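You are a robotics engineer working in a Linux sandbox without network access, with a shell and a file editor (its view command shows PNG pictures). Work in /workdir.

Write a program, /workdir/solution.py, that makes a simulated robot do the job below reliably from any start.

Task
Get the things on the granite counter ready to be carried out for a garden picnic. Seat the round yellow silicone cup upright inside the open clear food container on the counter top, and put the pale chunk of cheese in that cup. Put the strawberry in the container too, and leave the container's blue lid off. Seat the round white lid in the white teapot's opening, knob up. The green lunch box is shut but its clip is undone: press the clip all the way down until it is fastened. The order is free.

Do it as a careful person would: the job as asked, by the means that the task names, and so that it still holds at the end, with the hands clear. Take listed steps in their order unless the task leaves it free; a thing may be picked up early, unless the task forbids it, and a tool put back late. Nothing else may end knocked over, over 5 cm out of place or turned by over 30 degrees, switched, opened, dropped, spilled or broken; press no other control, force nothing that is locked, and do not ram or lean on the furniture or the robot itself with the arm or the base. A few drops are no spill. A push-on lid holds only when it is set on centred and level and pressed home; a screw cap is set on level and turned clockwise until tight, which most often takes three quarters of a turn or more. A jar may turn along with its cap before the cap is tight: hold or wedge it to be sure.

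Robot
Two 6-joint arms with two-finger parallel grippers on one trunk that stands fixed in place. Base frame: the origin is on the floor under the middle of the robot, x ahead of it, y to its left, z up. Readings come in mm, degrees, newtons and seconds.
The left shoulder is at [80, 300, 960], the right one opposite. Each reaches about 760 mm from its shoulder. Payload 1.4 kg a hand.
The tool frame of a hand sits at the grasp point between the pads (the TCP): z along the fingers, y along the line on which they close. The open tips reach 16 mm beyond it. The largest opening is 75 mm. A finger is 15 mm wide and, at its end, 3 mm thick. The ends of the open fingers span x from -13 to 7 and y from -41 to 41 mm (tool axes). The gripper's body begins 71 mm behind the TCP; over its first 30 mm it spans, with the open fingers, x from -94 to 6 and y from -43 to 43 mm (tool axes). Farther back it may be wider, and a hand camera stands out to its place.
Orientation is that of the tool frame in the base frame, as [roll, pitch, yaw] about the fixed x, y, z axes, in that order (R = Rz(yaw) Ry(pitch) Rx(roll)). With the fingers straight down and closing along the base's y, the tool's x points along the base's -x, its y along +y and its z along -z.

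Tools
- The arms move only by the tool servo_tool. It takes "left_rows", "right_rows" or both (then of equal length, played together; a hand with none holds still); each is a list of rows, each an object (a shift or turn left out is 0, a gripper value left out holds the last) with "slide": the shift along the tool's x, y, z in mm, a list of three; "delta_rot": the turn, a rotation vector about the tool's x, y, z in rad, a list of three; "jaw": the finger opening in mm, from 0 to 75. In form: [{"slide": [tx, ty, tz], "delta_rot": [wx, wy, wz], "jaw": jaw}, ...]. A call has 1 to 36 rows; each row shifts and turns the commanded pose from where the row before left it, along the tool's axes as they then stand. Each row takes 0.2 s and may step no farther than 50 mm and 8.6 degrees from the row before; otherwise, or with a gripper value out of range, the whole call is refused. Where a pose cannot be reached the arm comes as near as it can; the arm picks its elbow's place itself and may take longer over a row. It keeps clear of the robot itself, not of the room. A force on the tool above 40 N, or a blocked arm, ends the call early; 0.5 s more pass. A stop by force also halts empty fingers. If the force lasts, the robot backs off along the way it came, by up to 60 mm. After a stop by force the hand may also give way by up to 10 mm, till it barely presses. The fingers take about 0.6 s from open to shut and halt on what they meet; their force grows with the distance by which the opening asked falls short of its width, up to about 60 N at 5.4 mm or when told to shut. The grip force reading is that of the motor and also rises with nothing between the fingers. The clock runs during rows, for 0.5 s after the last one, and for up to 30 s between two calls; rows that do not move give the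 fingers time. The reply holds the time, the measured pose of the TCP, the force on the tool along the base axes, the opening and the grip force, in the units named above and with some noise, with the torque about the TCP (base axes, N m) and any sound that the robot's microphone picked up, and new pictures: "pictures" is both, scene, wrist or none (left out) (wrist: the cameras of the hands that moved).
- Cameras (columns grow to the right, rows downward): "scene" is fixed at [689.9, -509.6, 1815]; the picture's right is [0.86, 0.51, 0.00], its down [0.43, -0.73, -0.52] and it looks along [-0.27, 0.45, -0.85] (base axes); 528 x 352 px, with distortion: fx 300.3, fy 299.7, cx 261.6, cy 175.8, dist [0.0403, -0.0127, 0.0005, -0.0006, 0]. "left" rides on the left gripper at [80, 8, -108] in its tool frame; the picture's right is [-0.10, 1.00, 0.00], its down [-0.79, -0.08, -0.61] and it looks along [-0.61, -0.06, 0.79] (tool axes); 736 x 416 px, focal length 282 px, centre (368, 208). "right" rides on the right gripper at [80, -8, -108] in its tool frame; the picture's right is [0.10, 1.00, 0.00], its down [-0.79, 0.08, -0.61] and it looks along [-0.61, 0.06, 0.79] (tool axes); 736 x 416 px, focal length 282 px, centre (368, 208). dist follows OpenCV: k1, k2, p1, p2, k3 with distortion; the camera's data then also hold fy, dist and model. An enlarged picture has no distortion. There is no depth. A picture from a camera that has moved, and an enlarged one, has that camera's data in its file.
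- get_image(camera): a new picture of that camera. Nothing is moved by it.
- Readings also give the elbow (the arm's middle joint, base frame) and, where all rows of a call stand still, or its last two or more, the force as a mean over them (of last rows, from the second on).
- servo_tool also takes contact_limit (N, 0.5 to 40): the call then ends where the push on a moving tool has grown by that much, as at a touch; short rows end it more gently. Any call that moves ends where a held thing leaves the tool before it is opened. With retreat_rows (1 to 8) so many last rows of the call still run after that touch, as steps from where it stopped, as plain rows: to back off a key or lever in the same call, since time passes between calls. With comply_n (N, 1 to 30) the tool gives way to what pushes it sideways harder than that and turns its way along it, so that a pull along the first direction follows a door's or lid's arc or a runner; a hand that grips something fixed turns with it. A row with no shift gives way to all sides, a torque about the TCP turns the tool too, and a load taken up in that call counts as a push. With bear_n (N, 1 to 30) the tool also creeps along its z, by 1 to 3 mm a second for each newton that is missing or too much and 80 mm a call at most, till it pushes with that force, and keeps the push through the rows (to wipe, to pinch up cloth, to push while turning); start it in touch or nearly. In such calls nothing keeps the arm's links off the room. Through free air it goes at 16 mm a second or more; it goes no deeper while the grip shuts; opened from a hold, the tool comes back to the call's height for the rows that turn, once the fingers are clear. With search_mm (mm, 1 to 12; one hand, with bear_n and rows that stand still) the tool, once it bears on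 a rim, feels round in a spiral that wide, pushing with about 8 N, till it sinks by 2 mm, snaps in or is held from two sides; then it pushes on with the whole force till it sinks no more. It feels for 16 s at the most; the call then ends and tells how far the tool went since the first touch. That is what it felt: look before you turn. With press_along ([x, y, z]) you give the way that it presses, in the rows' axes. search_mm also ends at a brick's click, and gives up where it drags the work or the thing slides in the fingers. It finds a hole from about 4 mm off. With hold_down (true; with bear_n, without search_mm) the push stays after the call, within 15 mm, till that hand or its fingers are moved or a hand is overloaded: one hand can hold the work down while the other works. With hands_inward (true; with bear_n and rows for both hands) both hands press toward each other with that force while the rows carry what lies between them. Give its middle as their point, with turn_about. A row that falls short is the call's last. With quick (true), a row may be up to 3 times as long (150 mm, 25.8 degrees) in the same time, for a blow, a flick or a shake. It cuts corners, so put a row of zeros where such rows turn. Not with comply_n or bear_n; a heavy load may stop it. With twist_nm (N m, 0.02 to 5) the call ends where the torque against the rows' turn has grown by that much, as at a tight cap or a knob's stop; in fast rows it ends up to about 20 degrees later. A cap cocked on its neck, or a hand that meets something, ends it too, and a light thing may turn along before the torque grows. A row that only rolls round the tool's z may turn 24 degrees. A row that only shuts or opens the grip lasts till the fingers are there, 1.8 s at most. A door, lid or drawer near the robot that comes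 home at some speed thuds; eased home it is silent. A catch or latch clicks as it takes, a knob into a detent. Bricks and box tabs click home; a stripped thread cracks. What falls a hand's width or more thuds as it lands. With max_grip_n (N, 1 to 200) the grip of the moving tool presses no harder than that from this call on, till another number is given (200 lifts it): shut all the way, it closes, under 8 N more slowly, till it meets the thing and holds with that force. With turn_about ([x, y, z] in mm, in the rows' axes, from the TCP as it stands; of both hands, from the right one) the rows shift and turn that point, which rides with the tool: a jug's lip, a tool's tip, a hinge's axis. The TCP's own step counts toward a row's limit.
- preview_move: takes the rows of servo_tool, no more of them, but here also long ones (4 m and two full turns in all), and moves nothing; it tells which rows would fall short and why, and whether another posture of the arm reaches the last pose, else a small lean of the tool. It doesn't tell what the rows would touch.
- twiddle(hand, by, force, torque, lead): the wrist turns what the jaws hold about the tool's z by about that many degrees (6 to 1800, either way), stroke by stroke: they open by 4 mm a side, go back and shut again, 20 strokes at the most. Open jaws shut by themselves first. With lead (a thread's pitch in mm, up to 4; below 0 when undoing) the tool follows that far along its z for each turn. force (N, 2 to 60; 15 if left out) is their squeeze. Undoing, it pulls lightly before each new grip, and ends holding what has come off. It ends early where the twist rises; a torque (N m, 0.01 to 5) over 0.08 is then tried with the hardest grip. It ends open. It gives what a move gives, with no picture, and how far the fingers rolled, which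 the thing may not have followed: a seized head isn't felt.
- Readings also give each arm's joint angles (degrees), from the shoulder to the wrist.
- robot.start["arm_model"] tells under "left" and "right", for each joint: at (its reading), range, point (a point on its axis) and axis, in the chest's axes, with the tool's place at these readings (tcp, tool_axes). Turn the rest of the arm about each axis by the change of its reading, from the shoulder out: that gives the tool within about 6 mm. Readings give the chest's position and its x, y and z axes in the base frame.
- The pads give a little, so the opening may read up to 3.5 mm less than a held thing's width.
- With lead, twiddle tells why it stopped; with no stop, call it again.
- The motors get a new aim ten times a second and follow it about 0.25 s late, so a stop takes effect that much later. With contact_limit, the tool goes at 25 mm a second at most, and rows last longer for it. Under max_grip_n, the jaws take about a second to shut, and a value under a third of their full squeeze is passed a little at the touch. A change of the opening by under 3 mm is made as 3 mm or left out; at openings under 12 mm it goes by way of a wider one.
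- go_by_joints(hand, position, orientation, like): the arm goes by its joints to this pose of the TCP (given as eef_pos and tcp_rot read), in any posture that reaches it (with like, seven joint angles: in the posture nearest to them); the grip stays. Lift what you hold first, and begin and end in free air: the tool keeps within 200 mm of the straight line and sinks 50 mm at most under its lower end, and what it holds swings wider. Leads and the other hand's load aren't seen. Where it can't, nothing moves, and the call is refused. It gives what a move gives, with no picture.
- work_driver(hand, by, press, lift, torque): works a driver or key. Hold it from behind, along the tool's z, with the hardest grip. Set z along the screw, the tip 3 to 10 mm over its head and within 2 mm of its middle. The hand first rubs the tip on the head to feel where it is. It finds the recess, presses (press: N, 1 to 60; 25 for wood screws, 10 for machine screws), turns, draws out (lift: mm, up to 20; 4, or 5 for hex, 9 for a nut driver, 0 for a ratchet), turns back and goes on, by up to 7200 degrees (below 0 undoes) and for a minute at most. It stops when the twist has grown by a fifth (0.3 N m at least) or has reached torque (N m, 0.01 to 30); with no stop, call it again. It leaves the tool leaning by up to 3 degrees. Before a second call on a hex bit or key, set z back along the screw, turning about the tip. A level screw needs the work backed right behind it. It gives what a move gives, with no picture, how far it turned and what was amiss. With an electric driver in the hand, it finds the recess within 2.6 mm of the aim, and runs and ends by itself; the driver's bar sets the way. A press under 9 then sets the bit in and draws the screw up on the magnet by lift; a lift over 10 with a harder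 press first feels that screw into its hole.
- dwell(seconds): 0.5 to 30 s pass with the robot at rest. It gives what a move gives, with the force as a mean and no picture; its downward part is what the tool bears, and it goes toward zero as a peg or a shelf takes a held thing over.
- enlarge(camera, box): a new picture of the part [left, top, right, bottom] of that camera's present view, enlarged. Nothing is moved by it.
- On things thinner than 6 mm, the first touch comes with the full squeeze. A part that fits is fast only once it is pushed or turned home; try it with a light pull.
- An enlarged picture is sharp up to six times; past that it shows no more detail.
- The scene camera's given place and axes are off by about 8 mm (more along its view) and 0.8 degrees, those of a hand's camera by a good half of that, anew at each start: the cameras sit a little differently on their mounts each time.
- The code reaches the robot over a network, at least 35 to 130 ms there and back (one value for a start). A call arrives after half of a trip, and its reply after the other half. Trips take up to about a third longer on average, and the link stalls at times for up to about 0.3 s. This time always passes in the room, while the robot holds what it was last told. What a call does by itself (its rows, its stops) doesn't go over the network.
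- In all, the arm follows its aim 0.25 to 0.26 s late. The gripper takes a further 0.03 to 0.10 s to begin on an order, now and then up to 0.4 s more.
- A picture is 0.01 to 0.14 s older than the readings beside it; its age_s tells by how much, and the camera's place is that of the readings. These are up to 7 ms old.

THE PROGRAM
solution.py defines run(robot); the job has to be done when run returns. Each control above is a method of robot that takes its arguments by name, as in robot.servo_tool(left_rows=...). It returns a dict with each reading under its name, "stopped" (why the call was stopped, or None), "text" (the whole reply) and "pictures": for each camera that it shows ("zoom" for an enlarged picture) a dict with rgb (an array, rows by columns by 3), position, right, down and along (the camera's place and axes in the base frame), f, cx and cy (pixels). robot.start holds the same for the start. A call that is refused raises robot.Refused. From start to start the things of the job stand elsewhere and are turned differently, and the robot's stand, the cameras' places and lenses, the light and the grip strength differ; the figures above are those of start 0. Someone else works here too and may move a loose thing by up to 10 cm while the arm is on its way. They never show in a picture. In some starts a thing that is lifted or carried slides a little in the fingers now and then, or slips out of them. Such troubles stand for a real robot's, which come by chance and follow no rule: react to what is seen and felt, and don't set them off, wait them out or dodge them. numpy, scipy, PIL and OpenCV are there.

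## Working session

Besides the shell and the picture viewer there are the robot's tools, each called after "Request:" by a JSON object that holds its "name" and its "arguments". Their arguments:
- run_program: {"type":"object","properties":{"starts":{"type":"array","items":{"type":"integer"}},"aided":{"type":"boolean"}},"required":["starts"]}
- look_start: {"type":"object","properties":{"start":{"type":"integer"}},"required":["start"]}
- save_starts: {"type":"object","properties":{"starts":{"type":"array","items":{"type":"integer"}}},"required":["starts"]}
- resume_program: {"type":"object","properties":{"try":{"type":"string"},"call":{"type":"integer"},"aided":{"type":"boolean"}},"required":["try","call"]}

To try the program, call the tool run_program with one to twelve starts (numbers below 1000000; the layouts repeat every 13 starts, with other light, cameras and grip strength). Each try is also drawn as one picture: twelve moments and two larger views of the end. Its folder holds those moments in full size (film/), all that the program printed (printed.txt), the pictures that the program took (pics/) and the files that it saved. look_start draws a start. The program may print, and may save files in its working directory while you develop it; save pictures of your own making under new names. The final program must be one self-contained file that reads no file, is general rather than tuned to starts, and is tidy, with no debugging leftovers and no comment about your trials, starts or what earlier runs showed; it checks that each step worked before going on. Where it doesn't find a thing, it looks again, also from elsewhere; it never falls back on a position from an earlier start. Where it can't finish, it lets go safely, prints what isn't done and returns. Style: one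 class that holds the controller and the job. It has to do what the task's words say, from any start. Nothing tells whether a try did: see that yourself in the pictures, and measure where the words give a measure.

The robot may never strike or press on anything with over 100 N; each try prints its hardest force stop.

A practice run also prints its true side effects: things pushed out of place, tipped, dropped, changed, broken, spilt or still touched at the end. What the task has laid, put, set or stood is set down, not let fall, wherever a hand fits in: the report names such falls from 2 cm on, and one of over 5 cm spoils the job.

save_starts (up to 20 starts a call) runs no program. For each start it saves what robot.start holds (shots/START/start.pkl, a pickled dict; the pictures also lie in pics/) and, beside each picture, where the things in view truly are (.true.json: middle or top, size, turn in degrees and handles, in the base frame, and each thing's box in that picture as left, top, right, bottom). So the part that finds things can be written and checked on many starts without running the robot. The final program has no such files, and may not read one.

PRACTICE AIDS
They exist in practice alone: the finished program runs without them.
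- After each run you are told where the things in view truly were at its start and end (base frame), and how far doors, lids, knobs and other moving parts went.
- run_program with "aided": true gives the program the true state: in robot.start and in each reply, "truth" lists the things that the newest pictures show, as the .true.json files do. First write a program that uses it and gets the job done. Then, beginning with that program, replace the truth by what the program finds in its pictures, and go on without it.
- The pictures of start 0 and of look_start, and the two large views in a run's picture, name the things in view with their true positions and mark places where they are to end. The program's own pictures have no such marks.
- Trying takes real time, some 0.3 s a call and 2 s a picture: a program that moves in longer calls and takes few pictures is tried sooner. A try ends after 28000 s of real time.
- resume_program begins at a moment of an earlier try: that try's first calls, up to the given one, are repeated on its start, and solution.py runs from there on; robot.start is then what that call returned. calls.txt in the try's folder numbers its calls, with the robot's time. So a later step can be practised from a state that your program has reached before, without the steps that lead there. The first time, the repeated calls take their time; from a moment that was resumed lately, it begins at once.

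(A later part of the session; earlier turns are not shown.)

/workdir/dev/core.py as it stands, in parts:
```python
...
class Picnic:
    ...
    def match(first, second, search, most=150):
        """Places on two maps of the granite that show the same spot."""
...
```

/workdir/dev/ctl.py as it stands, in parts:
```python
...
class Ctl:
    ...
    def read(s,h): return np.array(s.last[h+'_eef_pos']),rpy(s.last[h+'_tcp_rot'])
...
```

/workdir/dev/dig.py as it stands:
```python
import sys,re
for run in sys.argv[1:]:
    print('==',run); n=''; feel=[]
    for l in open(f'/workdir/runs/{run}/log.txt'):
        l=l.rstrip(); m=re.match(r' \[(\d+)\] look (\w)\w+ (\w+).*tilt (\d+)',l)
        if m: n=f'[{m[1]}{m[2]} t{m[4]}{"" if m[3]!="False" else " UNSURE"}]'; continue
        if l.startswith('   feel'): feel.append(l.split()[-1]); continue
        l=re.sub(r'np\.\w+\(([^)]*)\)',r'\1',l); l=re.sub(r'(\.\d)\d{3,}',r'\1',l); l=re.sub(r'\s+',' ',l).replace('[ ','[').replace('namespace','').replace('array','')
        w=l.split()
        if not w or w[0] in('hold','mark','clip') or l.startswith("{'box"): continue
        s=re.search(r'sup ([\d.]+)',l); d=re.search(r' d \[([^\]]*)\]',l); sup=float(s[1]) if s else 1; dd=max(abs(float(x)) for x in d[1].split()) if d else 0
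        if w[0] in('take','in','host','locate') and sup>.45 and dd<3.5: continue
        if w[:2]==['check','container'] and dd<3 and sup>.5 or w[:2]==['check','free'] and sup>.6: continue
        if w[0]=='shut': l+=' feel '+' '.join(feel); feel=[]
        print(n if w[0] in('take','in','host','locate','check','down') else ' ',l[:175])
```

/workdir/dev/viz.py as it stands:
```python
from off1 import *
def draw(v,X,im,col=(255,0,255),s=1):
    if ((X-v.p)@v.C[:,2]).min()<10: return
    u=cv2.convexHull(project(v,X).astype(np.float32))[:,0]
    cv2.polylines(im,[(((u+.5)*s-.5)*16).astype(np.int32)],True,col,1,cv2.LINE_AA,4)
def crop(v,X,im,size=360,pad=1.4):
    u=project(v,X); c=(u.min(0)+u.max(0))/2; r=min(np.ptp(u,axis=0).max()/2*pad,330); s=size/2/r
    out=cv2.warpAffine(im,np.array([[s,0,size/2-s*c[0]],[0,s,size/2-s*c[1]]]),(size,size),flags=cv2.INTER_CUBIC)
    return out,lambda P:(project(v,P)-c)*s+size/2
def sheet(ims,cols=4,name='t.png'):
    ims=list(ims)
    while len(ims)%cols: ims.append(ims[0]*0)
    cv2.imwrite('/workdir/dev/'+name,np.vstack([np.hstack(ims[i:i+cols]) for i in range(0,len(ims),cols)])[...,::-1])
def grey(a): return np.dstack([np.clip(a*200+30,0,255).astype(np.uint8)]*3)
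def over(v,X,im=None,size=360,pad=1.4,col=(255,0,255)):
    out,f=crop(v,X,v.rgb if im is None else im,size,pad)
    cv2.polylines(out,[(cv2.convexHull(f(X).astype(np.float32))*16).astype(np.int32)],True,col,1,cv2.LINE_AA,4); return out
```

Request:
{"name": "run_program", "arguments": {"starts": [112,122], "aided": true}}

```text
start 112: the program ran to its end; ended at 147 s after 72 calls; force stops 0; side effects: none; picture: runs/085_start112/film.png
truly, at the start (base frame, mm): muffin cup middle [537.0, 102.0, 930.0], turned -162.0 degrees; food container middle [544.0, -44.0, 943.0], turned -4.0 degrees; parmesan chunk middle [404.0, 82.0, 927.0], turned 52.0 degrees; strawberry middle [426.0, 133.0, 928.0], turned 108.0 degrees; teapot lid middle [504.0, -328.0, 934.0], turned -173.0 degrees; teapot middle [686.0, -284.0, 973.0], turned -62.0 degrees; lunch box clip middle [489.0, 291.0, 976.0], turned to 90.0 degrees (shut 0.0, open 90.0); dishwasher start button middle [376.0, -525.0, 835.0], slid to -0.0 (shut 0.0, open 3.0); lunch box middle [576.0, 291.0, 936.0], turned -90.0 degrees; lunch box lid middle [577.0, 293.0, 982.0], turned to -0.0 degrees (shut 0.0, open 105.0); narrow cabinet drawer middle [581.0, 187.0, 775.0], slid to 0.0 (shut 0.0, open 400.0); dishwasher door middle [405.0, -322.0, 489.0], turned to 0.0 degrees (shut 0.0, open 88.0)
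truly, at the end (base frame, mm): muffin cup middle [537.0, 102.0, 930.0], turned -162.0 degrees; food container middle [544.0, -44.0, 943.0], turned -4.0 degrees; parmesan chunk middle [404.0, 82.0, 927.0], turned 52.0 degrees; strawberry middle [426.0, 133.0, 928.0], turned 108.0 degrees; teapot lid middle [691.0, -287.0, 1043.0], turned -165.0 degrees; teapot middle [686.0, -284.0, 973.0], turned -62.0 degrees; lunch box clip middle [489.0, 291.0, 976.0], turned to 90.0 degrees (shut 0.0, open 90.0); lunch box lid middle [577.0, 293.0, 982.0], turned to -0.0 degrees (shut 0.0, open 105.0); lunch box middle [576.0, 291.0, 936.0], turned -90.0 degrees; lid middle [720.0, -19.0, 919.0], turned -90.0 degrees; toaster lever middle [705.0, 635.0, 1023.0], slid to -0.0 (shut 0.0, open 60.0)
truly, parts that move: lunch box clip turns from 0 (shut) to 90 (open) degrees: 90 at the start, 90 to 90 on the way, 90 at the end; dishwasher start button slides from 0 (shut) to 3 (open) mm: -0 at the start, -0 to -0 on the way, -0 at the end; lunch box lid turns from 0 (shut) to 105 (open) degrees: -0 at the start, -0 to -0 on the way, -0 at the end; narrow cabinet drawer slides from 0 (shut) to 400 (open) mm: 0 at the start, 0 to 0 on the way, 0 at the end; dishwasher door turns from 0 (shut) to 88 (open) degrees: 0 at the start, 0 to 0 on the way, 0 at the end; toaster lever slides from 0 (shut) to 60 (open) mm: -0 at the start, -0 to -0 on the way, -0 at the end; toaster cancel button slides from 0 (shut) to 3 (open) mm: -0 at the start, -0 to -0 on the way, -0 at the end; toaster dial turns from 0 (shut) to 240 (open) degrees: 120 at the start, 120 to 120 on the way, 120 at the end
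WHY None
END calls 72 cpu 18

start 122: the program ran to its end; ended at 133 s after 67 calls; force stops 0; side effects: none; picture: runs/085_start122/film.png
truly, at the start (base frame, mm): muffin cup middle [650.0, 190.0, 930.0], turned 46.0 degrees; food container middle [616.0, 47.0, 943.0], turned -161.0 degrees; parmesan chunk middle [454.0, 131.0, 927.0], turned -176.0 degrees; strawberry middle [453.0, 232.0, 928.0], turned -64.0 degrees; teapot lid middle [507.0, -127.0, 934.0], turned -154.0 degrees; teapot middle [650.0, -166.0, 973.0], turned -90.0 degrees; lunch box clip middle [539.0, 370.0, 976.0], turned to 90.0 degrees (shut 0.0, open 90.0); dishwasher start button middle [426.0, -325.0, 835.0], slid to -0.0 (shut 0.0, open 3.0); lunch box middle [626.0, 370.0, 936.0], turned -90.0 degrees; lunch box lid middle [627.0, 372.0, 982.0], turned to -0.0 degrees (shut 0.0, open 105.0); narrow cabinet drawer middle [631.0, 387.0, 775.0], slid to 0.0 (shut 0.0, open 400.0)
truly, at the end (base frame, mm): muffin cup middle [650.0, 190.0, 930.0], turned 46.0 degrees; food container middle [616.0, 47.0, 943.0], turned -161.0 degrees; parmesan chunk middle [454.0, 131.0, 927.0], turned -176.0 degrees; strawberry middle [453.0, 232.0, 928.0], turned -64.0 degrees; teapot lid middle [652.0, -168.0, 1043.0], turned -171.0 degrees; teapot middle [650.0, -167.0, 973.0], turned -90.0 degrees; lunch box clip middle [539.0, 370.0, 976.0], turned to 90.0 degrees (shut 0.0, open 90.0); lid middle [770.0, 60.0, 919.0], turned -90.0 degrees; dishwasher start button middle [426.0, -325.0, 835.0], slid to -0.0 (shut 0.0, open 3.0)
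truly, parts that move: lunch box clip turns from 0 (shut) to 90 (open) degrees: 90 at the start, 90 to 90 on the way, 90 at the end; dishwasher start button slides from 0 (shut) to 3 (open) mm: -0 at the start, -0 to -0 on the way, -0 at the end; lunch box lid turns from 0 (shut) to 105 (open) degrees: -0 at the start, -0 to -0 on the way, -0 at the end; narrow cabinet drawer slides from 0 (shut) to 400 (open) mm: 0 at the start, 0 to 0 on the way, 0 at the end; garbage disposal switch turns from -24 (shut) to 24 (open) degrees: -24 at the start, -24 to -24 on the way, -24 at the end
WHY None
END calls 67 cpu 17
```

```bash
cd /workdir; head -c 1500 runs/084_start122/calls.txt; echo; sed -n 30,80p runs/084_start122/calls.txt | cut -c1-200; ls runs/084_start122/pics | head -70 | tr '\n' ' '; cat runs/084_start122/pics/$(ls runs/084_start122/pics | grep json | sed -n 20p); cat dev/replay.py
```

```text
1 2.4 s servo_tool
2 4.2 s servo_tool
3 6.6 s servo_tool
4 8.4 s servo_tool
5 10.2 s servo_tool
6 11.6 s servo_tool
7 11.6 s get_image
8 13.2 s servo_tool
9 13.3 s get_image
10 16.4 s servo_tool
11 16.5 s get_image
12 20.5 s servo_tool
13 20.6 s get_image
14 27.4 s servo_tool
15 27.5 s get_image
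16 32.1 s servo_tool
17 32.2 s get_image
18 36.0 s servo_tool
19 37.8 s servo_tool
20 39.2 s servo_tool
21 39.3 s get_image
22 40.9 s servo_tool
23 41.0 s get_image
24 43.8 s servo_tool
25 43.9 s get_image
26 47.9 s servo_tool
27 48.0 s get_image
28 54.8 s servo_tool
29 54.9 s get_image
30 59.5 s servo_tool
31 59.6 s get_image
32 63.4 s servo_tool
33 79.8 s servo_tool
34 79.8 s get_image
35 82.1 s servo_tool
36 83.1 s servo_tool
37 83.2 s get_image
38 85.4 s servo_tool
39 85.5 s get_image
40 88.4 s servo_tool
41 90.0 s servo_tool
42 91.0 s servo_tool
43 91.0 s get_image
44 95.7 s servo_tool
45 95.8 s get_image
46 100.3 s servo_tool
47 105.9 s servo_tool
48 106.0 s get_image
49 112.3 s servo_tool
50 115.5 s servo_tool
51 115.6 s get_image
52 118.5 s servo_tool
53 119.3 s servo_tool
54 120.1 s servo_tool
55 120.9 s servo_tool
56 121.0 s get_image
57 129.4 s servo_tool
58 135.2 s servo_tool
59 143.0 s servo_tool
60 148.8 s servo_tool
61 150.4 s servo_tool
62 151.4 s servo_tool
63 152.4 s servo_tool
64 154.0 s servo_tool
65 155.7 s servo_tool
66 155.8 s get_image
67 159.8 s servo_tool
68 166.8 s servo_tool
69 166.9 s get_image
70 174.1 s servo_tool
71 179.2 s servo_tool
72 179.4 s get_ima
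30 59.5 s servo_tool
31 59.6 s get_image
32 63.4 s servo_tool
33 79.8 s servo_tool
34 79.8 s get_image
35 82.1 s servo_tool
36 83.1 s servo_tool
37 83.2 s get_image
38 85.4 s servo_tool
39 85.5 s get_image
40 88.4 s servo_tool
41 90.0 s servo_tool
42 91.0 s servo_tool
43 91.0 s get_image
44 95.7 s servo_tool
45 95.8 s get_image
46 100.3 s servo_tool
47 105.9 s servo_tool
48 106.0 s get_image
49 112.3 s servo_tool
50 115.5 s servo_tool
51 115.6 s get_image
52 118.5 s servo_tool
53 119.3 s servo_tool
54 120.1 s servo_tool
55 120.9 s servo_tool
56 121.0 s get_image
57 129.4 s servo_tool
58 135.2 s servo_tool
59 143.0 s servo_tool
60 148.8 s servo_tool
61 150.4 s servo_tool
62 151.4 s servo_tool
63 152.4 s servo_tool
64 154.0 s servo_tool
65 155.7 s servo_tool
66 155.8 s get_image
67 159.8 s servo_tool
68 166.8 s servo_tool
69 166.9 s get_image
70 174.1 s servo_tool
71 179.2 s servo_tool
72 179.4 s get_image
73 184.9 s servo_tool
74 184.9 s get_image
75 188.8 s servo_tool
76 188.9 s get_image
77 193.5 s servo_tool
78 200.5 s servo_tool
79 200.6 s get_image
80 208.1 s servo_tool
000_left.json 000_left.png 000_right.json 000_right.png 000_scene.json 000_scene.png 008_left.json 008_left.png 011_left.json 011_left.png 013_left.json 013_left.png 016_left.json 016_left.png 019_left.json 019_left.png 021_left.json 021_left.png 026_right.json 026_right.png 028_right.json 028_right.png 031_right.json 031_right.png 034_right.json 034_right.png 037_right.json 037_right.png 039_right.json 039_right.png 044_right.json 044_right.png 047_right.json 047_right.png 050_right.json 050_right.png 055_right.json 055_right.png 057_right.json 057_right.png 062_left.json 062_left.png 066_right.json 066_right.png 072_right.json 072_right.png 085_right.json 085_right.png 089_left.json 089_left.png 093_right.json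 093_right.png 096_right.json 096_right.png 098_right.json 098_right.png 102_left.json 102_left.png 106_right.json 106_right.png 108_right.json 108_right.png 110_right.json 110_right.png 114_left.json 114_left.png 117_left.json 117_left.png 119_left.json 119_left.png {"position": [453.0, -209.8, 1129.4], "right": [-0.2438, 0.9698, 0.0031], "down": [0.0192, 0.0016, 0.9998], "along": [0.9697, 0.2437, -0.019], "f": 282.2, "cx": 368.0, "cy": 208.0, "age_s": 0.038}from viz import *
from PIL import Image
import re
class Replay:
    Refused=KeyError
    def __init__(s,run):
        s.L=pickle.load(open(f'/workdir/runs/{run}/log.pkl','rb'))[1]; s.i=0
        s.P=[f for f in sorted(glob.glob(f'/workdir/runs/{run}/pics/*.png')) if '/000_' not in f]; s.start=s.L[0][3]
    def servo_tool(s,**k):
        r=s.L[s.i]; s.i+=1; assert r[1]=='servo_tool',r[:2]; return r[3]
    def get_image(s,camera):
        r=s.L[s.i]; s.i+=1; assert r[1]=='get_image'; f=s.P.pop(0); j=json.load(open(f[:-3]+'json')); j['rgb']=np.array(Image.open(f))[...,:3]
        return {'pictures':{camera:j}}
def survey_views(run):
    c=Picnic(Replay(run)); out=[]
    class Stop(Exception): pass
    def mc(views): out.extend(views); raise Stop
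    c.map_counter=mc
    try: c.survey()
    except Stop: pass
    del c.map_counter; return c,out
if __name__=='__main__':
    c,V=survey_views(sys.argv[1]); c.knit(V); ims=[]
    for v in V[5:]:
        im=v.rgb.copy()
        for u in v.granite: cv2.circle(im,tuple(u.astype(int).tolist()),2,(255,0,255),-1)
        print(len(v.granite)); ims.append(cv2.resize(im,None,fx=.7,fy=.7,interpolation=cv2.INTER_AREA))
    sheet(ims,3)
```

```bash
cd /workdir; python3 dev/dig.py 085_start112 085_start122; sed -n 28,130p runs/084_start112/calls.txt | cut -c1-120
```

```text
== 085_start112
  lid (risk=2.4, hand='right', pinch=25, yaw=180.0, goal=([690. , -289.9, 1024.5, 0. , 0. , -179. ]))
   shut lid gap 18.9 28.3 TRUE [504. -327. 934.] -173.0 0 feel 
[47r t43]  in hand lid [445.3 -331.3 1004.3] [-0.2 14.7 -179.9] d [1. 0.3 -3.5] sup 0.79 fill 0.72 gap 18.6 26.1 TRUE [443. -326. 1005.] -166.0 14
   put risk 1.4 [0. 0. 110.5]
[49r t45]  host teapot [792. -341.9 972.9] [0. 0. 297.] d [102. -52. 0.] sup 0.10 fill 0.85 gap 18.6 26.5 TRUE [686. -284. 973.] -62.0 0
   put risk 1.2 [0. 0. 110.5]
[55r t44]  host teapot [796.6 -344.7 972.9] [0. 0. 297.] d [106.3 -54.8 0. ] sup 0.11 fill 0.85 gap 18.6 26.4 TRUE [686. -284. 973.] -62.0 0
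[57r t59]  host teapot [691.5 -287.9 972.9] [0. 0. 297.] d [1.2 2. 0. ] sup 0.00 fill 0.37 gap 18.6 26.7 TRUE [686. -284. 973.] -62.0 0
[59r t57]  host teapot [689.1 -290.3 972.9] [0. 0. 297.] d [-1.2 -0.4 0. ] sup 0.00 fill 0.80 gap 18.6 26.7 TRUE [686. -284. 973.] -62.0 0
   sunk 1.8
[59r t57]  down lid [694.9 -289.8 1042.6] [-0.1 -3.4 -178.5] d [5.8 0. -1.8] sup 0.00 gap 18.6 26.7 TRUE [691. -287. 1043.] -165.0 0
[70r t53]  check teapot [690.6 -290.3 973.1] [0. 0. 297.] d [0.3 -0.4 0.2] sup 0.78 TRUE [686. -284. 973.] -62.0 0
[72r t57]  check teapot [690.2 -290.2 973. ] [0. 0. 297.] d [-0.1 -0.3 0.1] sup 0.63 TRUE [686. -284. 973.] -62.0 0
[72r t57]  check lid [693.3 -289.7 1042.5] [0.6 -0.9 0. ] d [3.3 0.4 -0.5] sup 0.79 fill 0.87 TRUE [691. -287. 1043.] -165.0 0
  WHY None
  END calls 72 cpu 18
== 085_start122
  lid (risk=0.5, hand='right', pinch=23, yaw=200.0, goal=([648.1, -172.7, 1024.5, -0. , -0. , -167.7]))
   shut lid gap 18.8 27.5 TRUE [507. -127. 934.] -154.0 0 feel 
[43r t59]  in hand lid [492.4 -142. 973.3] [-4.1 -3.9 -157.1] d [-11.5 -13.1 3.6] sup 0.51 fill 0.59 gap 18.8 27.1 TRUE [505. -129. 970.] -154.0 4
   put risk 0.3 [0. 0. 110.5]
[45r t45]  in hand lid [581.7 -180.4 1087.3] [3. 10.8 -161.7] d [13.3 11.4 -7.6] sup 0.78 fill 0.60 gap 18.8 27.5 TRUE [581. -178. 1089.] -165.0 11
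[48r t57]  host teapot [711.5 -66.4 972.9] [0. 0. 267.] d [63.5 106.3 0. ] sup 0.05 fill 0.50 gap 18.8 27.3 TRUE [650. -166. 973.] -90.0 0
[51r t56]  host teapot [649.9 -172.5 972.9] [0. 0. 267.] d [1.8 0.2 0. ] sup 0.00 fill 0.85 gap 18.8 27.8 TRUE [650. -166. 973.] -90.0 0
   sunk 2.9
[51r t56]  down lid [654.1 -172.1 1041.5] [0.9 -4.4 -168.5] d [7.5 0.9 -3. ] sup 0.00 gap 18.8 27.3 TRUE [652. -168. 1043.] -171.0 0
[64r t52]  check teapot [648.9 -172.7 971.8] [0. 0. 267.] d [0.8 -0.1 -1.1] sup 0.00 TRUE [650. -167. 973.] -90.0 0
[67l t66]  check teapot [648.3 -172.9 973.1] [0. 0. 267.] d [0.2 -0.2 0.2] sup 0.60 TRUE [650. -167. 973.] -90.0 0
[67l t66]  check lid [649.8 -171.7 1042.7] [0.5 0.3 0. ] d [1.6 1.1 -0.3] sup 0.60 fill 0.78 TRUE [652. -168. 1043.] -171.0 0
  WHY None
  END calls 67 cpu 17
28 54.1 s servo_tool
29 54.1 s get_image
30 58.7 s servo_tool
31 58.8 s get_image
32 62.5 s servo_tool
33 75.0 s servo_tool
34 75.1 s get_image
35 77.8 s servo_tool
36 78.6 s servo_tool
37 80.3 s servo_tool
38 80.4 s get_image
39 83.0 s servo_tool
40 84.6 s servo_tool
41 85.6 s servo_tool
42 87.3 s servo_tool
43 87.4 s get_image
44 90.8 s servo_tool
45 90.9 s get_image
46 94.6 s servo_tool
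47 100.6 s servo_tool
48 100.7 s get_image
49 107.5 s servo_tool
50 110.6 s servo_tool
51 110.6 s get_image
52 113.4 s servo_tool
53 113.4 s get_image
54 114.7 s servo_tool
55 115.7 s servo_tool
56 115.7 s get_image
57 117.2 s servo_tool
58 118.0 s servo_tool
59 118.8 s servo_tool
60 119.5 s servo_tool
61 120.3 s servo_tool
62 121.0 s servo_tool
63 121.8 s servo_tool
64 122.7 s servo_tool
65 123.4 s servo_tool
66 127.7 s servo_tool
67 134.7 s servo_tool
68 134.8 s get_image
69 142.4 s servo_tool
70 144.2 s servo_tool
71 144.3 s get_image
72 146.6 s servo_tool
73 146.7 s get_image
74 148.1 s servo_tool
75 148.1 s get_image
76 149.8 s servo_tool
77 151.4 s servo_tool
78 152.4 s servo_tool
79 154.0 s servo_tool
80 158.9 s servo_tool
81 159.0 s get_image
82 162.4 s servo_tool
83 162.5 s get_image
84 168.4 s servo_tool
85 168.4 s get_image
86 171.2 s servo_tool
87 171.9 s servo_tool
88 173.7 s servo_tool
89 174.5 s servo_tool
90 175.2 s servo_tool
91 176.0 s servo_tool
92 176.0 s get_image
93 176.9 s servo_tool
94 179.3 s servo_tool
95 180.8 s servo_tool
96 181.6 s servo_tool
97 183.4 s servo_tool
98 183.4 s get_image
99 187.4 s servo_tool
100 187.4 s get_image
101 191.0 s servo_tool
102 198.1 s servo_tool
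103 198.1 s get_image
104 205.8 s servo_tool
105 208.8 s servo_tool
106 208.9 s get_image
107 211.9 s servo_tool
108 212.7 s servo_tool
109 213.5 s servo_tool
110 214.3 s servo_tool
111 222.0 s servo_tool
112 227.8 s servo_tool
113 229.3 s servo_tool
114 230.3 s servo_tool
115 231.8 s servo_tool
116 233.3 s servo_tool
117 235.8 s servo_tool
118 235.9 s get_image
119 241.0 s servo_tool
120 241.0 s get_image
121 248.0 s servo_tool
122 248.1 s get_image
123 251.7 s servo_tool
124 251.7 s get_image
125 254.6 s servo_tool
126 254.6 s get_image
127 260.3 s servo_tool
128 260.4 s get_image
129 263.2 s servo_tool
130 263.3 s get_image
```

```bash
cd /workdir/dev; cat > pp.py <<'E'
import sys,glob,cv2,numpy as np
# RUN first count : the program's own pictures, by their order
run,a,n=sys.argv[1],int(sys.argv[2]),int(sys.argv[3]); s=float(sys.argv[4]) if len(sys.argv)>4 else .7
calls=[l.split() for l in open(f'/workdir/runs/{run}/calls.txt')]; gi=[int(c[0]) for c in calls if c[-1]=='get_image']
P=[f for f in sorted(glob.glob(f'/workdir/runs/{run}/pics/*.png')) if '/000_' not in f]
ims=[]
for c,f in zip(gi,P):
    if c>=a and len(ims)<n:
        im=cv2.imread(f); cv2.putText(im,f'{c} {f.split("_")[-1][0]}',(4,24),0,.8,(0,0,255),2); ims.append(cv2.resize(im,None,fx=s,fy=s,interpolation=cv2.INTER_AREA))
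k=3 if s<.9 else 2
while len(ims)%k: ims.append(ims[0]*0)
cv2.imwrite('t.png',np.vstack([np.hstack(ims[i:i+k]) for i in range(0,len(ims),k)]))
E
python3 pp.py 084_start122 34 12
```

```text
(no output)
```

View /workdir/dev/t.png

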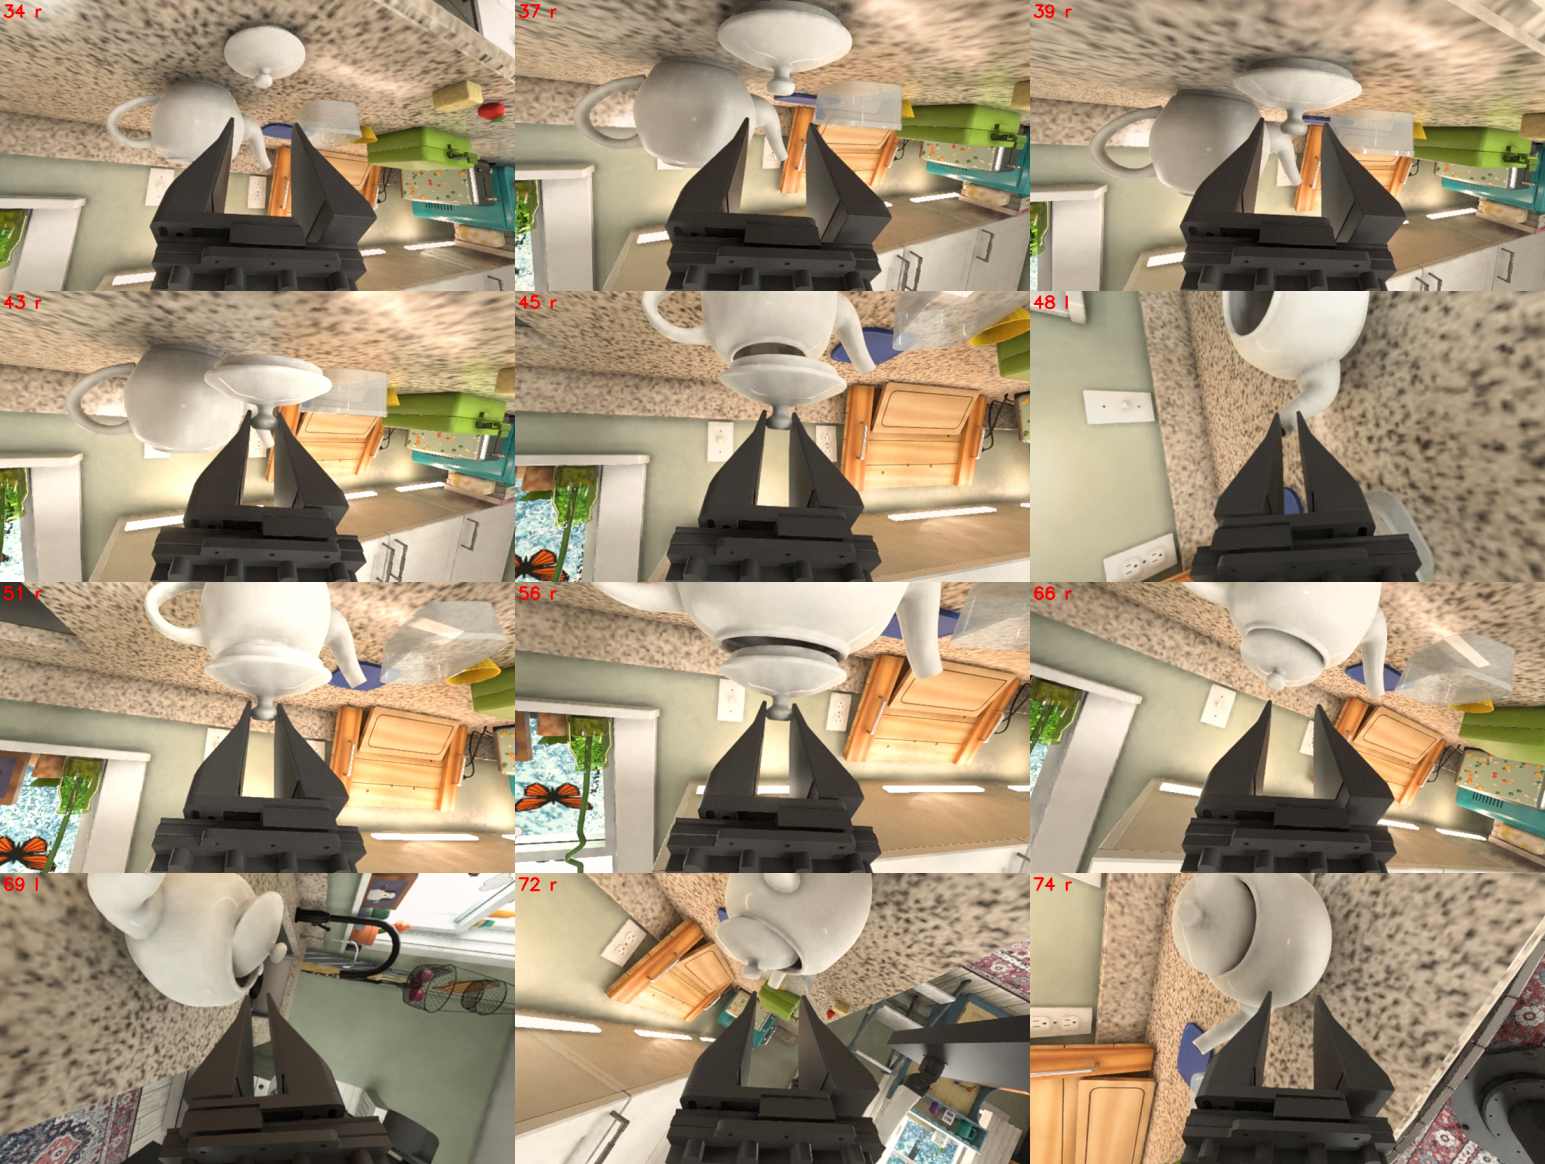

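```bash
cd /workdir/dev; python3 pp.py 084_start112 43 12; cp t.png t1.png; python3 pp.py 084_start112 92 12
```

```text
(no output)
```

View /workdir/dev/t1.png

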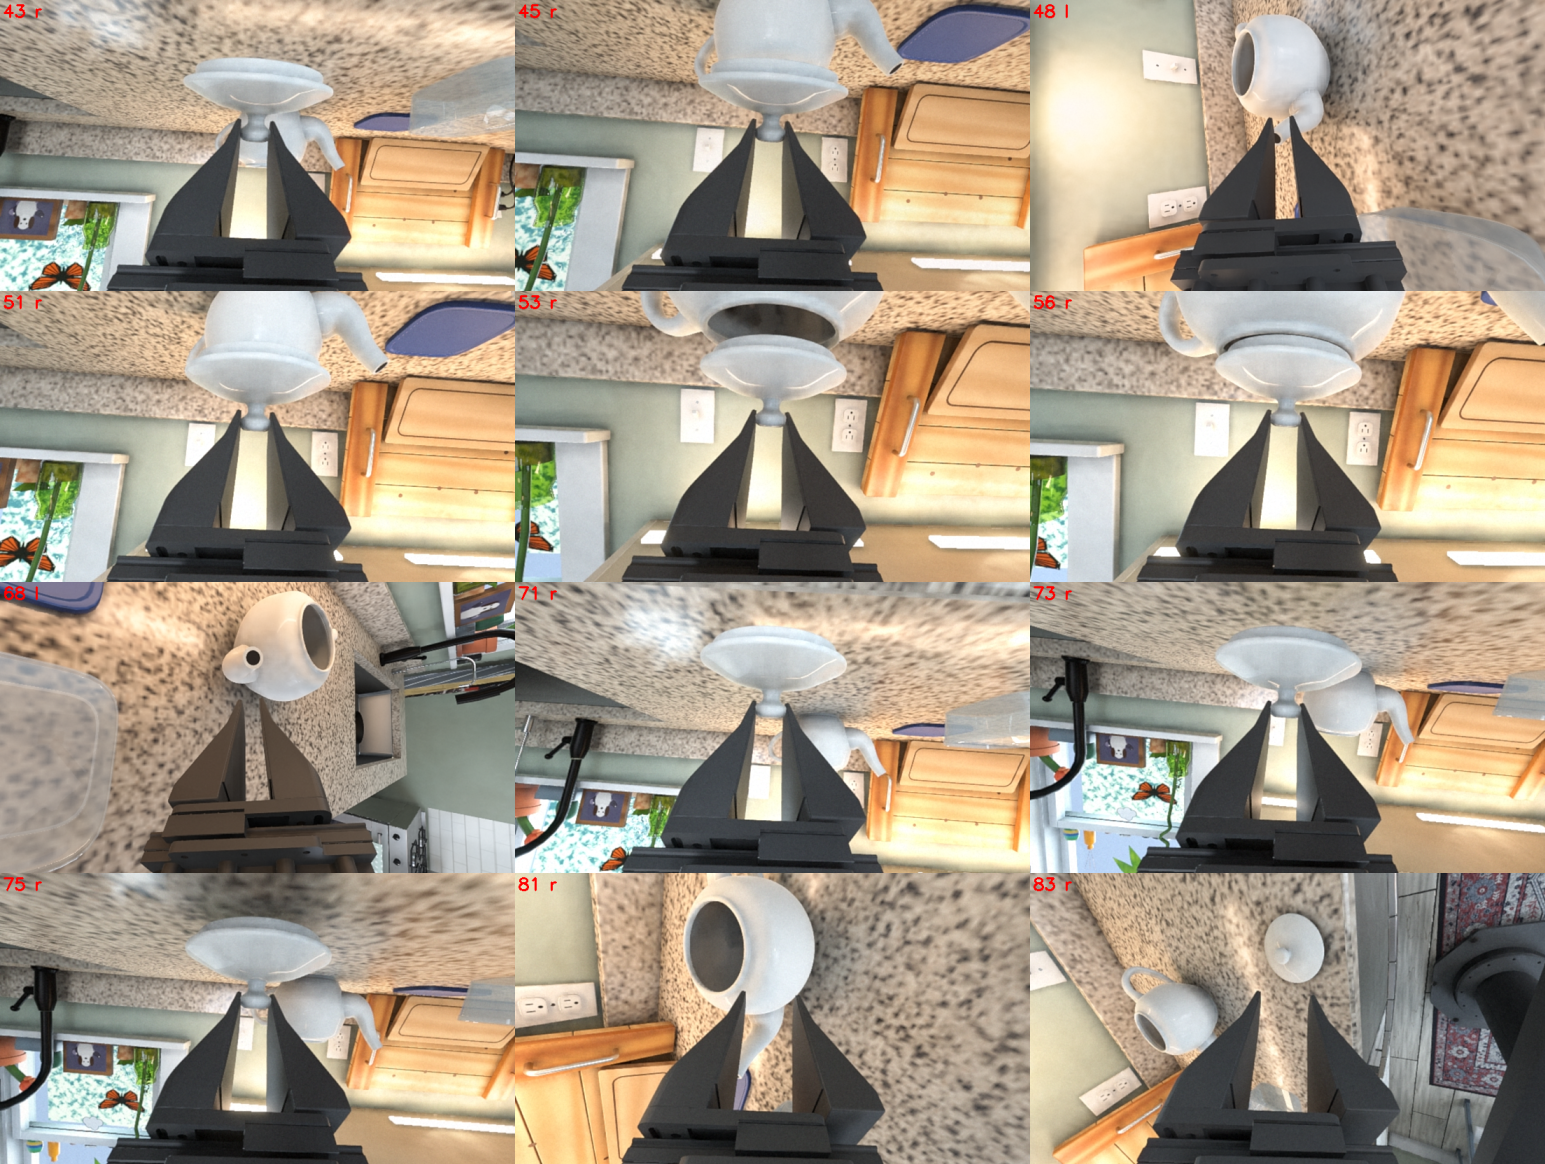

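View /workdir/dev/t.png

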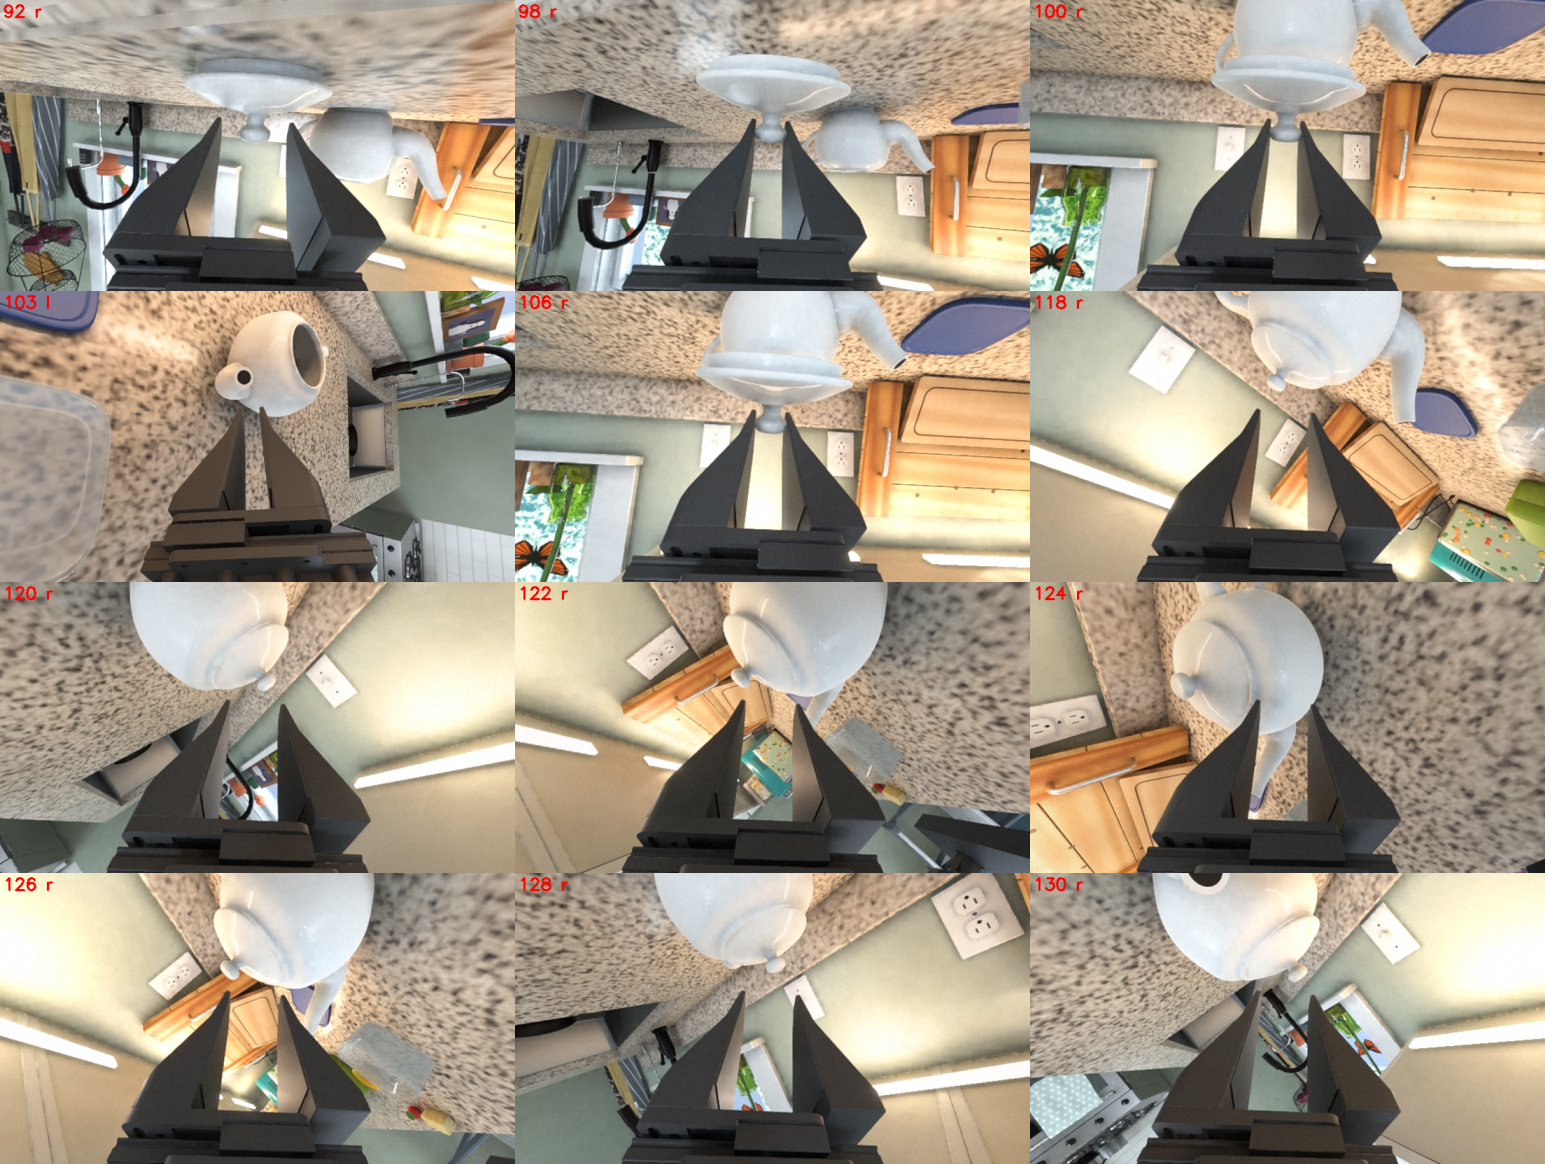

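```bash
cd /workdir; cat > dev/lidstat.py <<'E'
import sys,re,glob,os
for f in sorted(glob.glob('/workdir/runs/*/log.txt')):
    run=f.split('/')[-2]
    if not any(run.startswith(a) for a in sys.argv[1:]): continue
    L=open(f).read().split('\n'); sunk=[]; tilt=''; hand=''; last=''
    for i,l in enumerate(L):
        m=re.match(r' \[(\d+)\] look (\w)\w+ (\w+).*tilt (\d+)',l)
        if m: tilt=m[4]; hand=m[2]
        if 'in hand lid' in l: last=re.search(r'\] (\[.*?\]) d',l)[1]+' '+re.search(r'sup [\d.]+',l)[0]
        if l.startswith('   sunk'): sunk.append(round(float(l.split()[-1]),1))
        if l.startswith('   down lid') and sunk:
            d=re.search(r' d (\[.*?\])',l)[1]; t=l.split('TRUE')[-1] if 'TRUE' in l else ''
            tl=re.search(r'\] (\[.*?\]) d',l)[1]
            chk=[x for x in L[i:i+14] if x.startswith('   check lid')]
            c=chk[-1] if chk else ''
            c=c and re.search(r'\] (\[.*?\]) d',c)[1]+re.search(r' d (\[.*?\])',c)[1]+re.search(r'sup [\d.]+',c)[0]+' T'+c.split()[-1]
            print(re.sub(r'\s+',' ',f'{run} {hand} t{tilt} sunk{sunk} {tl} d{d} {t} | {c}').replace('[ ','[')); sunk=[]
E
python3 dev/lidstat.py 057 061 072 078 081 085
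```

```text
057_start40 r t43 sunk[3.1] [0.1 -4.4 -179. ] d[8.4 -0.9 -3.1] [754. -289. 1043.] -10.0 1 | [0.5 -0.7 0. ][2.7 0.2 -0.3]sup 0.58 T0
057_start41 r t42 sunk[3.2] [0.4 -4.5 -8.1] d[5.7 1.7 -3.2] [756. -234. 1043.] 131.0 2 | [-0.1 -0.3 0. ][0.9 2.3 0.2]sup 0.67 T0
057_start42 r t44 sunk[0.1] [-0. -4.9 -174.7] d[7. 0.3 -0.1] [691. -237. 1047.] 17.0 7 | [0.4 -9.6 0. ][5.6 0.2 1.1]sup 0.59 T8
057_start42 r t56 sunk[2.6] [-0. -3.9 -173.9] d[6.2 -1.8 -2.6] [686. -243. 1043.] 21.0 1 | [-0.1 0.1 0. ][2.1 -2. 0.1]sup 0.60 T0
057_start43 r t44 sunk[2.2] [-0.3 -4.3 176.8] d[8.4 0.5 -2.2] [707. -316. 1047.] -64.0 12 | [1.7 -10.9 0. ][6.5 1.3 1.5]sup 0.68 T10
057_start43 r t44 sunk[2.5] [-0.3 -4.5 -5.8] d[7.9 1.3 -2.5] [706. -317. 1047.] -47.0 13 | [-0.3 -11.9 0. ][7.3 0. 1.7]sup 0.66 T11
057_start43 r t44 sunk[1.4] [-0.4 -4.4 175.5] d[6.9 1.5 -1.4] [706. -319. 1047.] -62.0 10 | [2.4 -7.4 0. ][4.5 2.3 1.3]sup 0.68 T7
057_start43 r t44 sunk[1.9] [-0.4 -4.7 -4.1] d[9.4 -0.7 -1.9] [695. -319. 1044.] -50.0 1 | [0.3 0.1 0. ][-1.7 1.2 -0. ]sup 0.58 T0
057_start44 r t57 sunk[2.9] [0.5 -4. -168.3] d[5.7 3.2 -2.9] [652. -167. 1043.] -162.0 0 | [0.4 0.7 0. ][0.4 1.7 0.2]sup 0.66 T0
057_start45 r t45 sunk[2.5] [-0.2 -4.5 178. ] d[6.5 -1.2 -2.5] [687. -248. 1044.] -4.0 3 | [0.5 -0.2 0. ][2.2 -1. -0. ]sup 0.77 T0
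057_start47 r t44 sunk[2.8] [0.2 -4.1 -179.8] d[6.4 -0.4 -2.8] [690. -287. 1043.] -171.0 3 | [0.1 0.1 0. ][3.1 0.6 -0.1]sup 0.77 T0
057_start50 r t45 sunk[3.7] [-0.2 -4.4 176. ] d[7.2 2.2 -3.7] [693. -265. 1043.] -1.0 0 | [0.5 -0.1 0. ][1.5 2.6 -0.2]sup 0.68 T0
057_start51 r t45 sunk[2.2] [-0.2 -3.1 13.5] d[0.7 -3.8 -2.2] [726. -331. 1043.] 114.0 3 | [0.9 -0.8 0. ][0.8 -1.8 -0. ]sup 0.73 T0
057_start64 r t44 sunk[2.6] [0.2 -4.2 -162.3] d[6.1 0.9 -2.6] [729. -329. 1043.] 94.0 0 | [0.4 -1.6 0. ][2.5 0.8 -0.1]sup 0.67 T0
061_start53 r t45 sunk[2.2] [0. -4.9 0.6] d[7.4 1.5 -2.2] [753. -289. 1043.] -10.0 1 | [0.6 -0.7 0. ][1.9 0. -0.3]sup 0.63 T0
061_start54 r t44 sunk[-0.3] [0.3 -4.4 -8.5] d[3. 0.5 0.3] [755. -235. 1045.] 131.0 4 | [0.9 -1.1 0. ][0.4 0.1 -0.3]sup 0.63 T0
061_start55 r t62 sunk[1.2] [-0.1 -4.3 4.5] d[7.7 -0.4 -1.2] [684. -240. 1043.] 14.0 1 | [0.5 -0.5 0. ][2.1 -1.3 -0.4]sup 0.71 T0
061_start56 r t45 sunk[2.3] [-0.5 -4.5 -3.7] d[8.8 -0.6 -2.3] [700. -316. 1043.] -70.0 1 | [-0.2 -0.6 0. ][3. 0.2 -0.1]sup 0.71 T0
061_start57 r t56 sunk[2.6] [0.5 -4.2 -169.5] d[7.1 2.3 -2.6] [652. -169. 1043.] -163.0 2 | [0.3 -0.4 0. ][2.6 0.3 -0.6]sup 0.62 T0
061_start58 r t61 sunk[-0.4] [-0.1 -3.6 -179.5] d[2.9 0.8 0.4] [683. -246. 1046.] -6.0 5 | [-0.4 0.8 0. ][-0.9 2.4 -0.1]sup 0.56 T0
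061_start59 r t55 sunk[2.8] [0.3 -4.1 2.6] d[7.1 0. -2.8] [650. -267. 1043.] -179.0 2 | [0.3 -0.6 0. ][1.5 0.4 -0.4]sup 0.65 T0
061_start60 r t44 sunk[1.4] [-0. -4.3 -179.7] d[5.7 0.7 -1.4] [689. -285. 1044.] -172.0 2 | [0.3 -0.3 0. ][1.6 1.7 -0.4]sup 0.65 T0
061_start61 r t45 sunk[1.8] [-0.1 -4.7 1.8] d[5.5 0.5 -1.8] [790. -278. 1044.] 66.0 4 | [0.7 -0.2 0. ][2.5 -0.3 -0.1]sup 0.71 T0
061_start62 r t45 sunk[3.7] [-0.5 -4.6 -3. ] d[9.6 -0.9 -3.7] [676. -325. 1043.] -98.0 0 | [-0.4 -1.1 0. ][2.3 -0.4 -0.6]sup 0.62 T0
061_start65 r t51 sunk[3.5] [-0. -4.5 -0.8] d[8.2 2.9 -3.5] [614. -293. 1043.] -140.0 0 | [-0. -0.2 0. ][4.4 2.3 -0.8]sup 0.77 T0
061_start77 r t44 sunk[1.8] [-0.3 -4.3 157. ] d[6.6 -2.9 -1.8] [727. -331. 1044.] 57.0 1 | [0.2 -0.8 0. ][1.3 -1.3 -0.3]sup 0.56 T0
072_start66 r t45 sunk[2.4] [0. -4.6 -178.7] d[7. 0.3 -2.4] [753. -288. 1043.] -8.0 2 | [0.1 0.4 0. ][3.3 0.9 -0.2]sup 0.80 T0
072_start67 r t45 sunk[0.9] [0.2 -4.8 169.8] d[6.7 1.2 -0.9] [757. -235. 1043.] 129.0 4 | [0.9 -1.5 0. ][2.1 -1.2 -0.1]sup 0.64 T0
072_start68 r t61 sunk[2.1] [0. -4.3 -175.8] d[8.1 1.6 -2.1] [685. -237. 1043.] 18.0 1 | [0.5 -0.2 0. ][-3.1 -0.9 -0.2]sup 0.64 T0
072_start69 r t45 sunk[2.7] [-0.4 -4.4 -4.2] d[8.6 1.3 -2.7] [698. -313. 1043.] -70.0 1 | [-0.1 -0.1 0. ][0.8 3.4 -0.3]sup 0.70 T0
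072_start70 r t57 sunk[3.2] [0.7 -3.9 -168.7] d[6.7 0.9 -3.2] [652. -169. 1043.] -162.0 2 | [1. -1.3 0. ][1.9 0.6 -0. ]sup 0.76 T0
072_start71 r t44 sunk[1.3] [-0.4 -4.3 174.5] d[4.6 1.3 -1.3] [684. -245. 1043.] -10.0 0 | [0.3 -0.2 0. ][-0.9 2.4 0. ]sup 0.63 T0
072_start72 r t55 sunk[4.1] [0. -4.1 2.5] d[8.5 1.9 -4.1] [650. -266. 1043.] -179.0 0 | [0.8 0.2 0. ][1.7 0.7 0.2]sup 0.61 T0
072_start73 r t43 sunk[3.0] [-0.4 -5. 179.9] d[9.1 1.4 -3. ] [691. -286. 1043.] -165.0 0 | [0.4 0. 0. ][2.5 0.9 -0. ]sup 0.76 T0
072_start74 r t44 sunk[-1.3] [-0.1 -3. 2.7] d[-1.5 2.2 1.3] [785. -276. 1046.] 74.0 4 | [1.2 -0.7 0. ][-2.2 0.8 -0.2]sup 0.66 T0
072_start75 r t45 sunk[3.8] [-0.3 -4.6 176.9] d[9. -0.6 -3.8] [675. -324. 1043.] -87.0 0 | [0.1 0.1 0. ][2.5 2. -0.3]sup 0.64 T0
072_start76 r t45 sunk[2.6] [-0.5 -4.5 -3.4] d[8.2 0.5 -2.6] [692. -264. 1043.] -2.0 0 | [-0.1 0.2 0. ][1.6 3. -0.1]sup 0.70 T0
072_start78 r t50 sunk[3.0] [0. -3.7 1.4] d[5.5 1.1 -3. ] [613. -294. 1044.] -141.0 2 | [0.4 -1.4 0. ][-2.8 0.1 -0.8]sup 0.62 T0
078_start79 r t43 sunk[3.1] [0. -4.8 -178.6] d[8.7 -0.3 -3.1] [754. -289. 1043.] -11.0 1 | [0.1 -0.4 0. ][2.6 -0.2 -0. ]sup 0.75 T0
078_start80 r t45 sunk[0.9] [0. -2.9 173.8] d[0.1 1.4 -0.9] [752. -234. 1044.] 131.0 1 | [0.6 -0.6 0. ][-3.1 -0.1 -0.2]sup 0.67 T0
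078_start81 r t57 sunk[2.3] [0.2 -3.6 -174.1] d[4.7 2.2 -2.3] [683. -238. 1043.] 1.0 2 | [0.9 0.7 0. ][3.1 0.3 -0.3]sup 0.77 T0
078_start82 r t45 sunk[2.8] [-0.6 -4.2 -4.3] d[7.6 0.7 -2.8] [696. -313. 1043.] -70.0 0 | [-0.3 0. 0. ][-0.5 3.2 -0. ]sup 0.71 T0
078_start83 r t56 sunk[2.9] [0.9 -3.6 -167.6] d[7.1 1.6 -2.9] [653. -168. 1043.] -160.0 1 | [0.7 -0.2 0. ][2.2 1. -0.3]sup 0.72 T0
078_start84 r t44 sunk[2.8] [-0.1 -3.9 179.9] d[5.8 -0.9 -2.8] [684. -246. 1044.] -3.0 1 | [1.2 -1.2 0. ][-2.1 1. -0.1]sup 0.68 T0
078_start85 r t56 sunk[3.0] [-0. -4.4 2. ] d[8.6 1.7 -3. ] [650. -264. 1043.] -167.0 0 | [0.5 0. 0. ][2.3 2.7 -0.3]sup 0.56 T0
078_start86 r t61 sunk[-0.5] [0.1 -4.1 -179. ] d[2.4 -1.1 0.5] [686. -289. 1045.] -162.0 3 | [-0.4 -1.3 0. ][-2. -1.3 -0.1]sup 0.62 T0
078_start87 r t45 sunk[2.7] [0.2 -4.5 -178. ] d[5.5 -1.1 -2.7] [791. -279. 1043.] 73.0 1 | [1. 0.1 0. ][2. -0.8 -0.3]sup 0.76 T0
078_start88 r t44 sunk[3.0] [-0.4 -4. 176.4] d[8.7 0.1 -3. ] [676. -324. 1043.] -85.0 0 | [-0.2 -1.3 0. ][2. 0.5 -0.7]sup 0.64 T0
078_start89 r t44 sunk[2.3] [0.1 -4.2 179.7] d[8. 0.6 -2.3] [693. -266. 1043.] 2.0 3 | [-0.4 0.5 0. ][2.2 0.9 0.1]sup 0.53 T0
078_start90 r t43 sunk[2.1] [-0.1 -4.4 18.2] d[7.8 0.7 -2.1] [730. -329. 1043.] 98.0 1 | [-0.2 -1.4 0. ][2.4 0.6 -0.1]sup 0.42 T0
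081_start111 r t58 sunk[2.9] [-0.3 -3.8 1.9] d[6.6 1.3 -2.9] [651. -266. 1043.] 180.0 0 | [1.2 0.4 0. ][1.8 0.6 0. ]sup 0.67 T0
085_start112 r t57 sunk[1.8] [-0.1 -3.4 -178.5] d[5.8 0. -1.8] [691. -287. 1043.] -165.0 0 | [0.6 -0.9 0. ][3.3 0.4 -0.5]sup 0.79 T0
085_start122 r t56 sunk[3.0] [0.9 -4.4 -168.5] d[7.5 0.9 -3. ] [652. -168. 1043.] -171.0 0 | [0.5 0.3 0. ][1.6 1.1 -0.3]sup 0.60 T0
```

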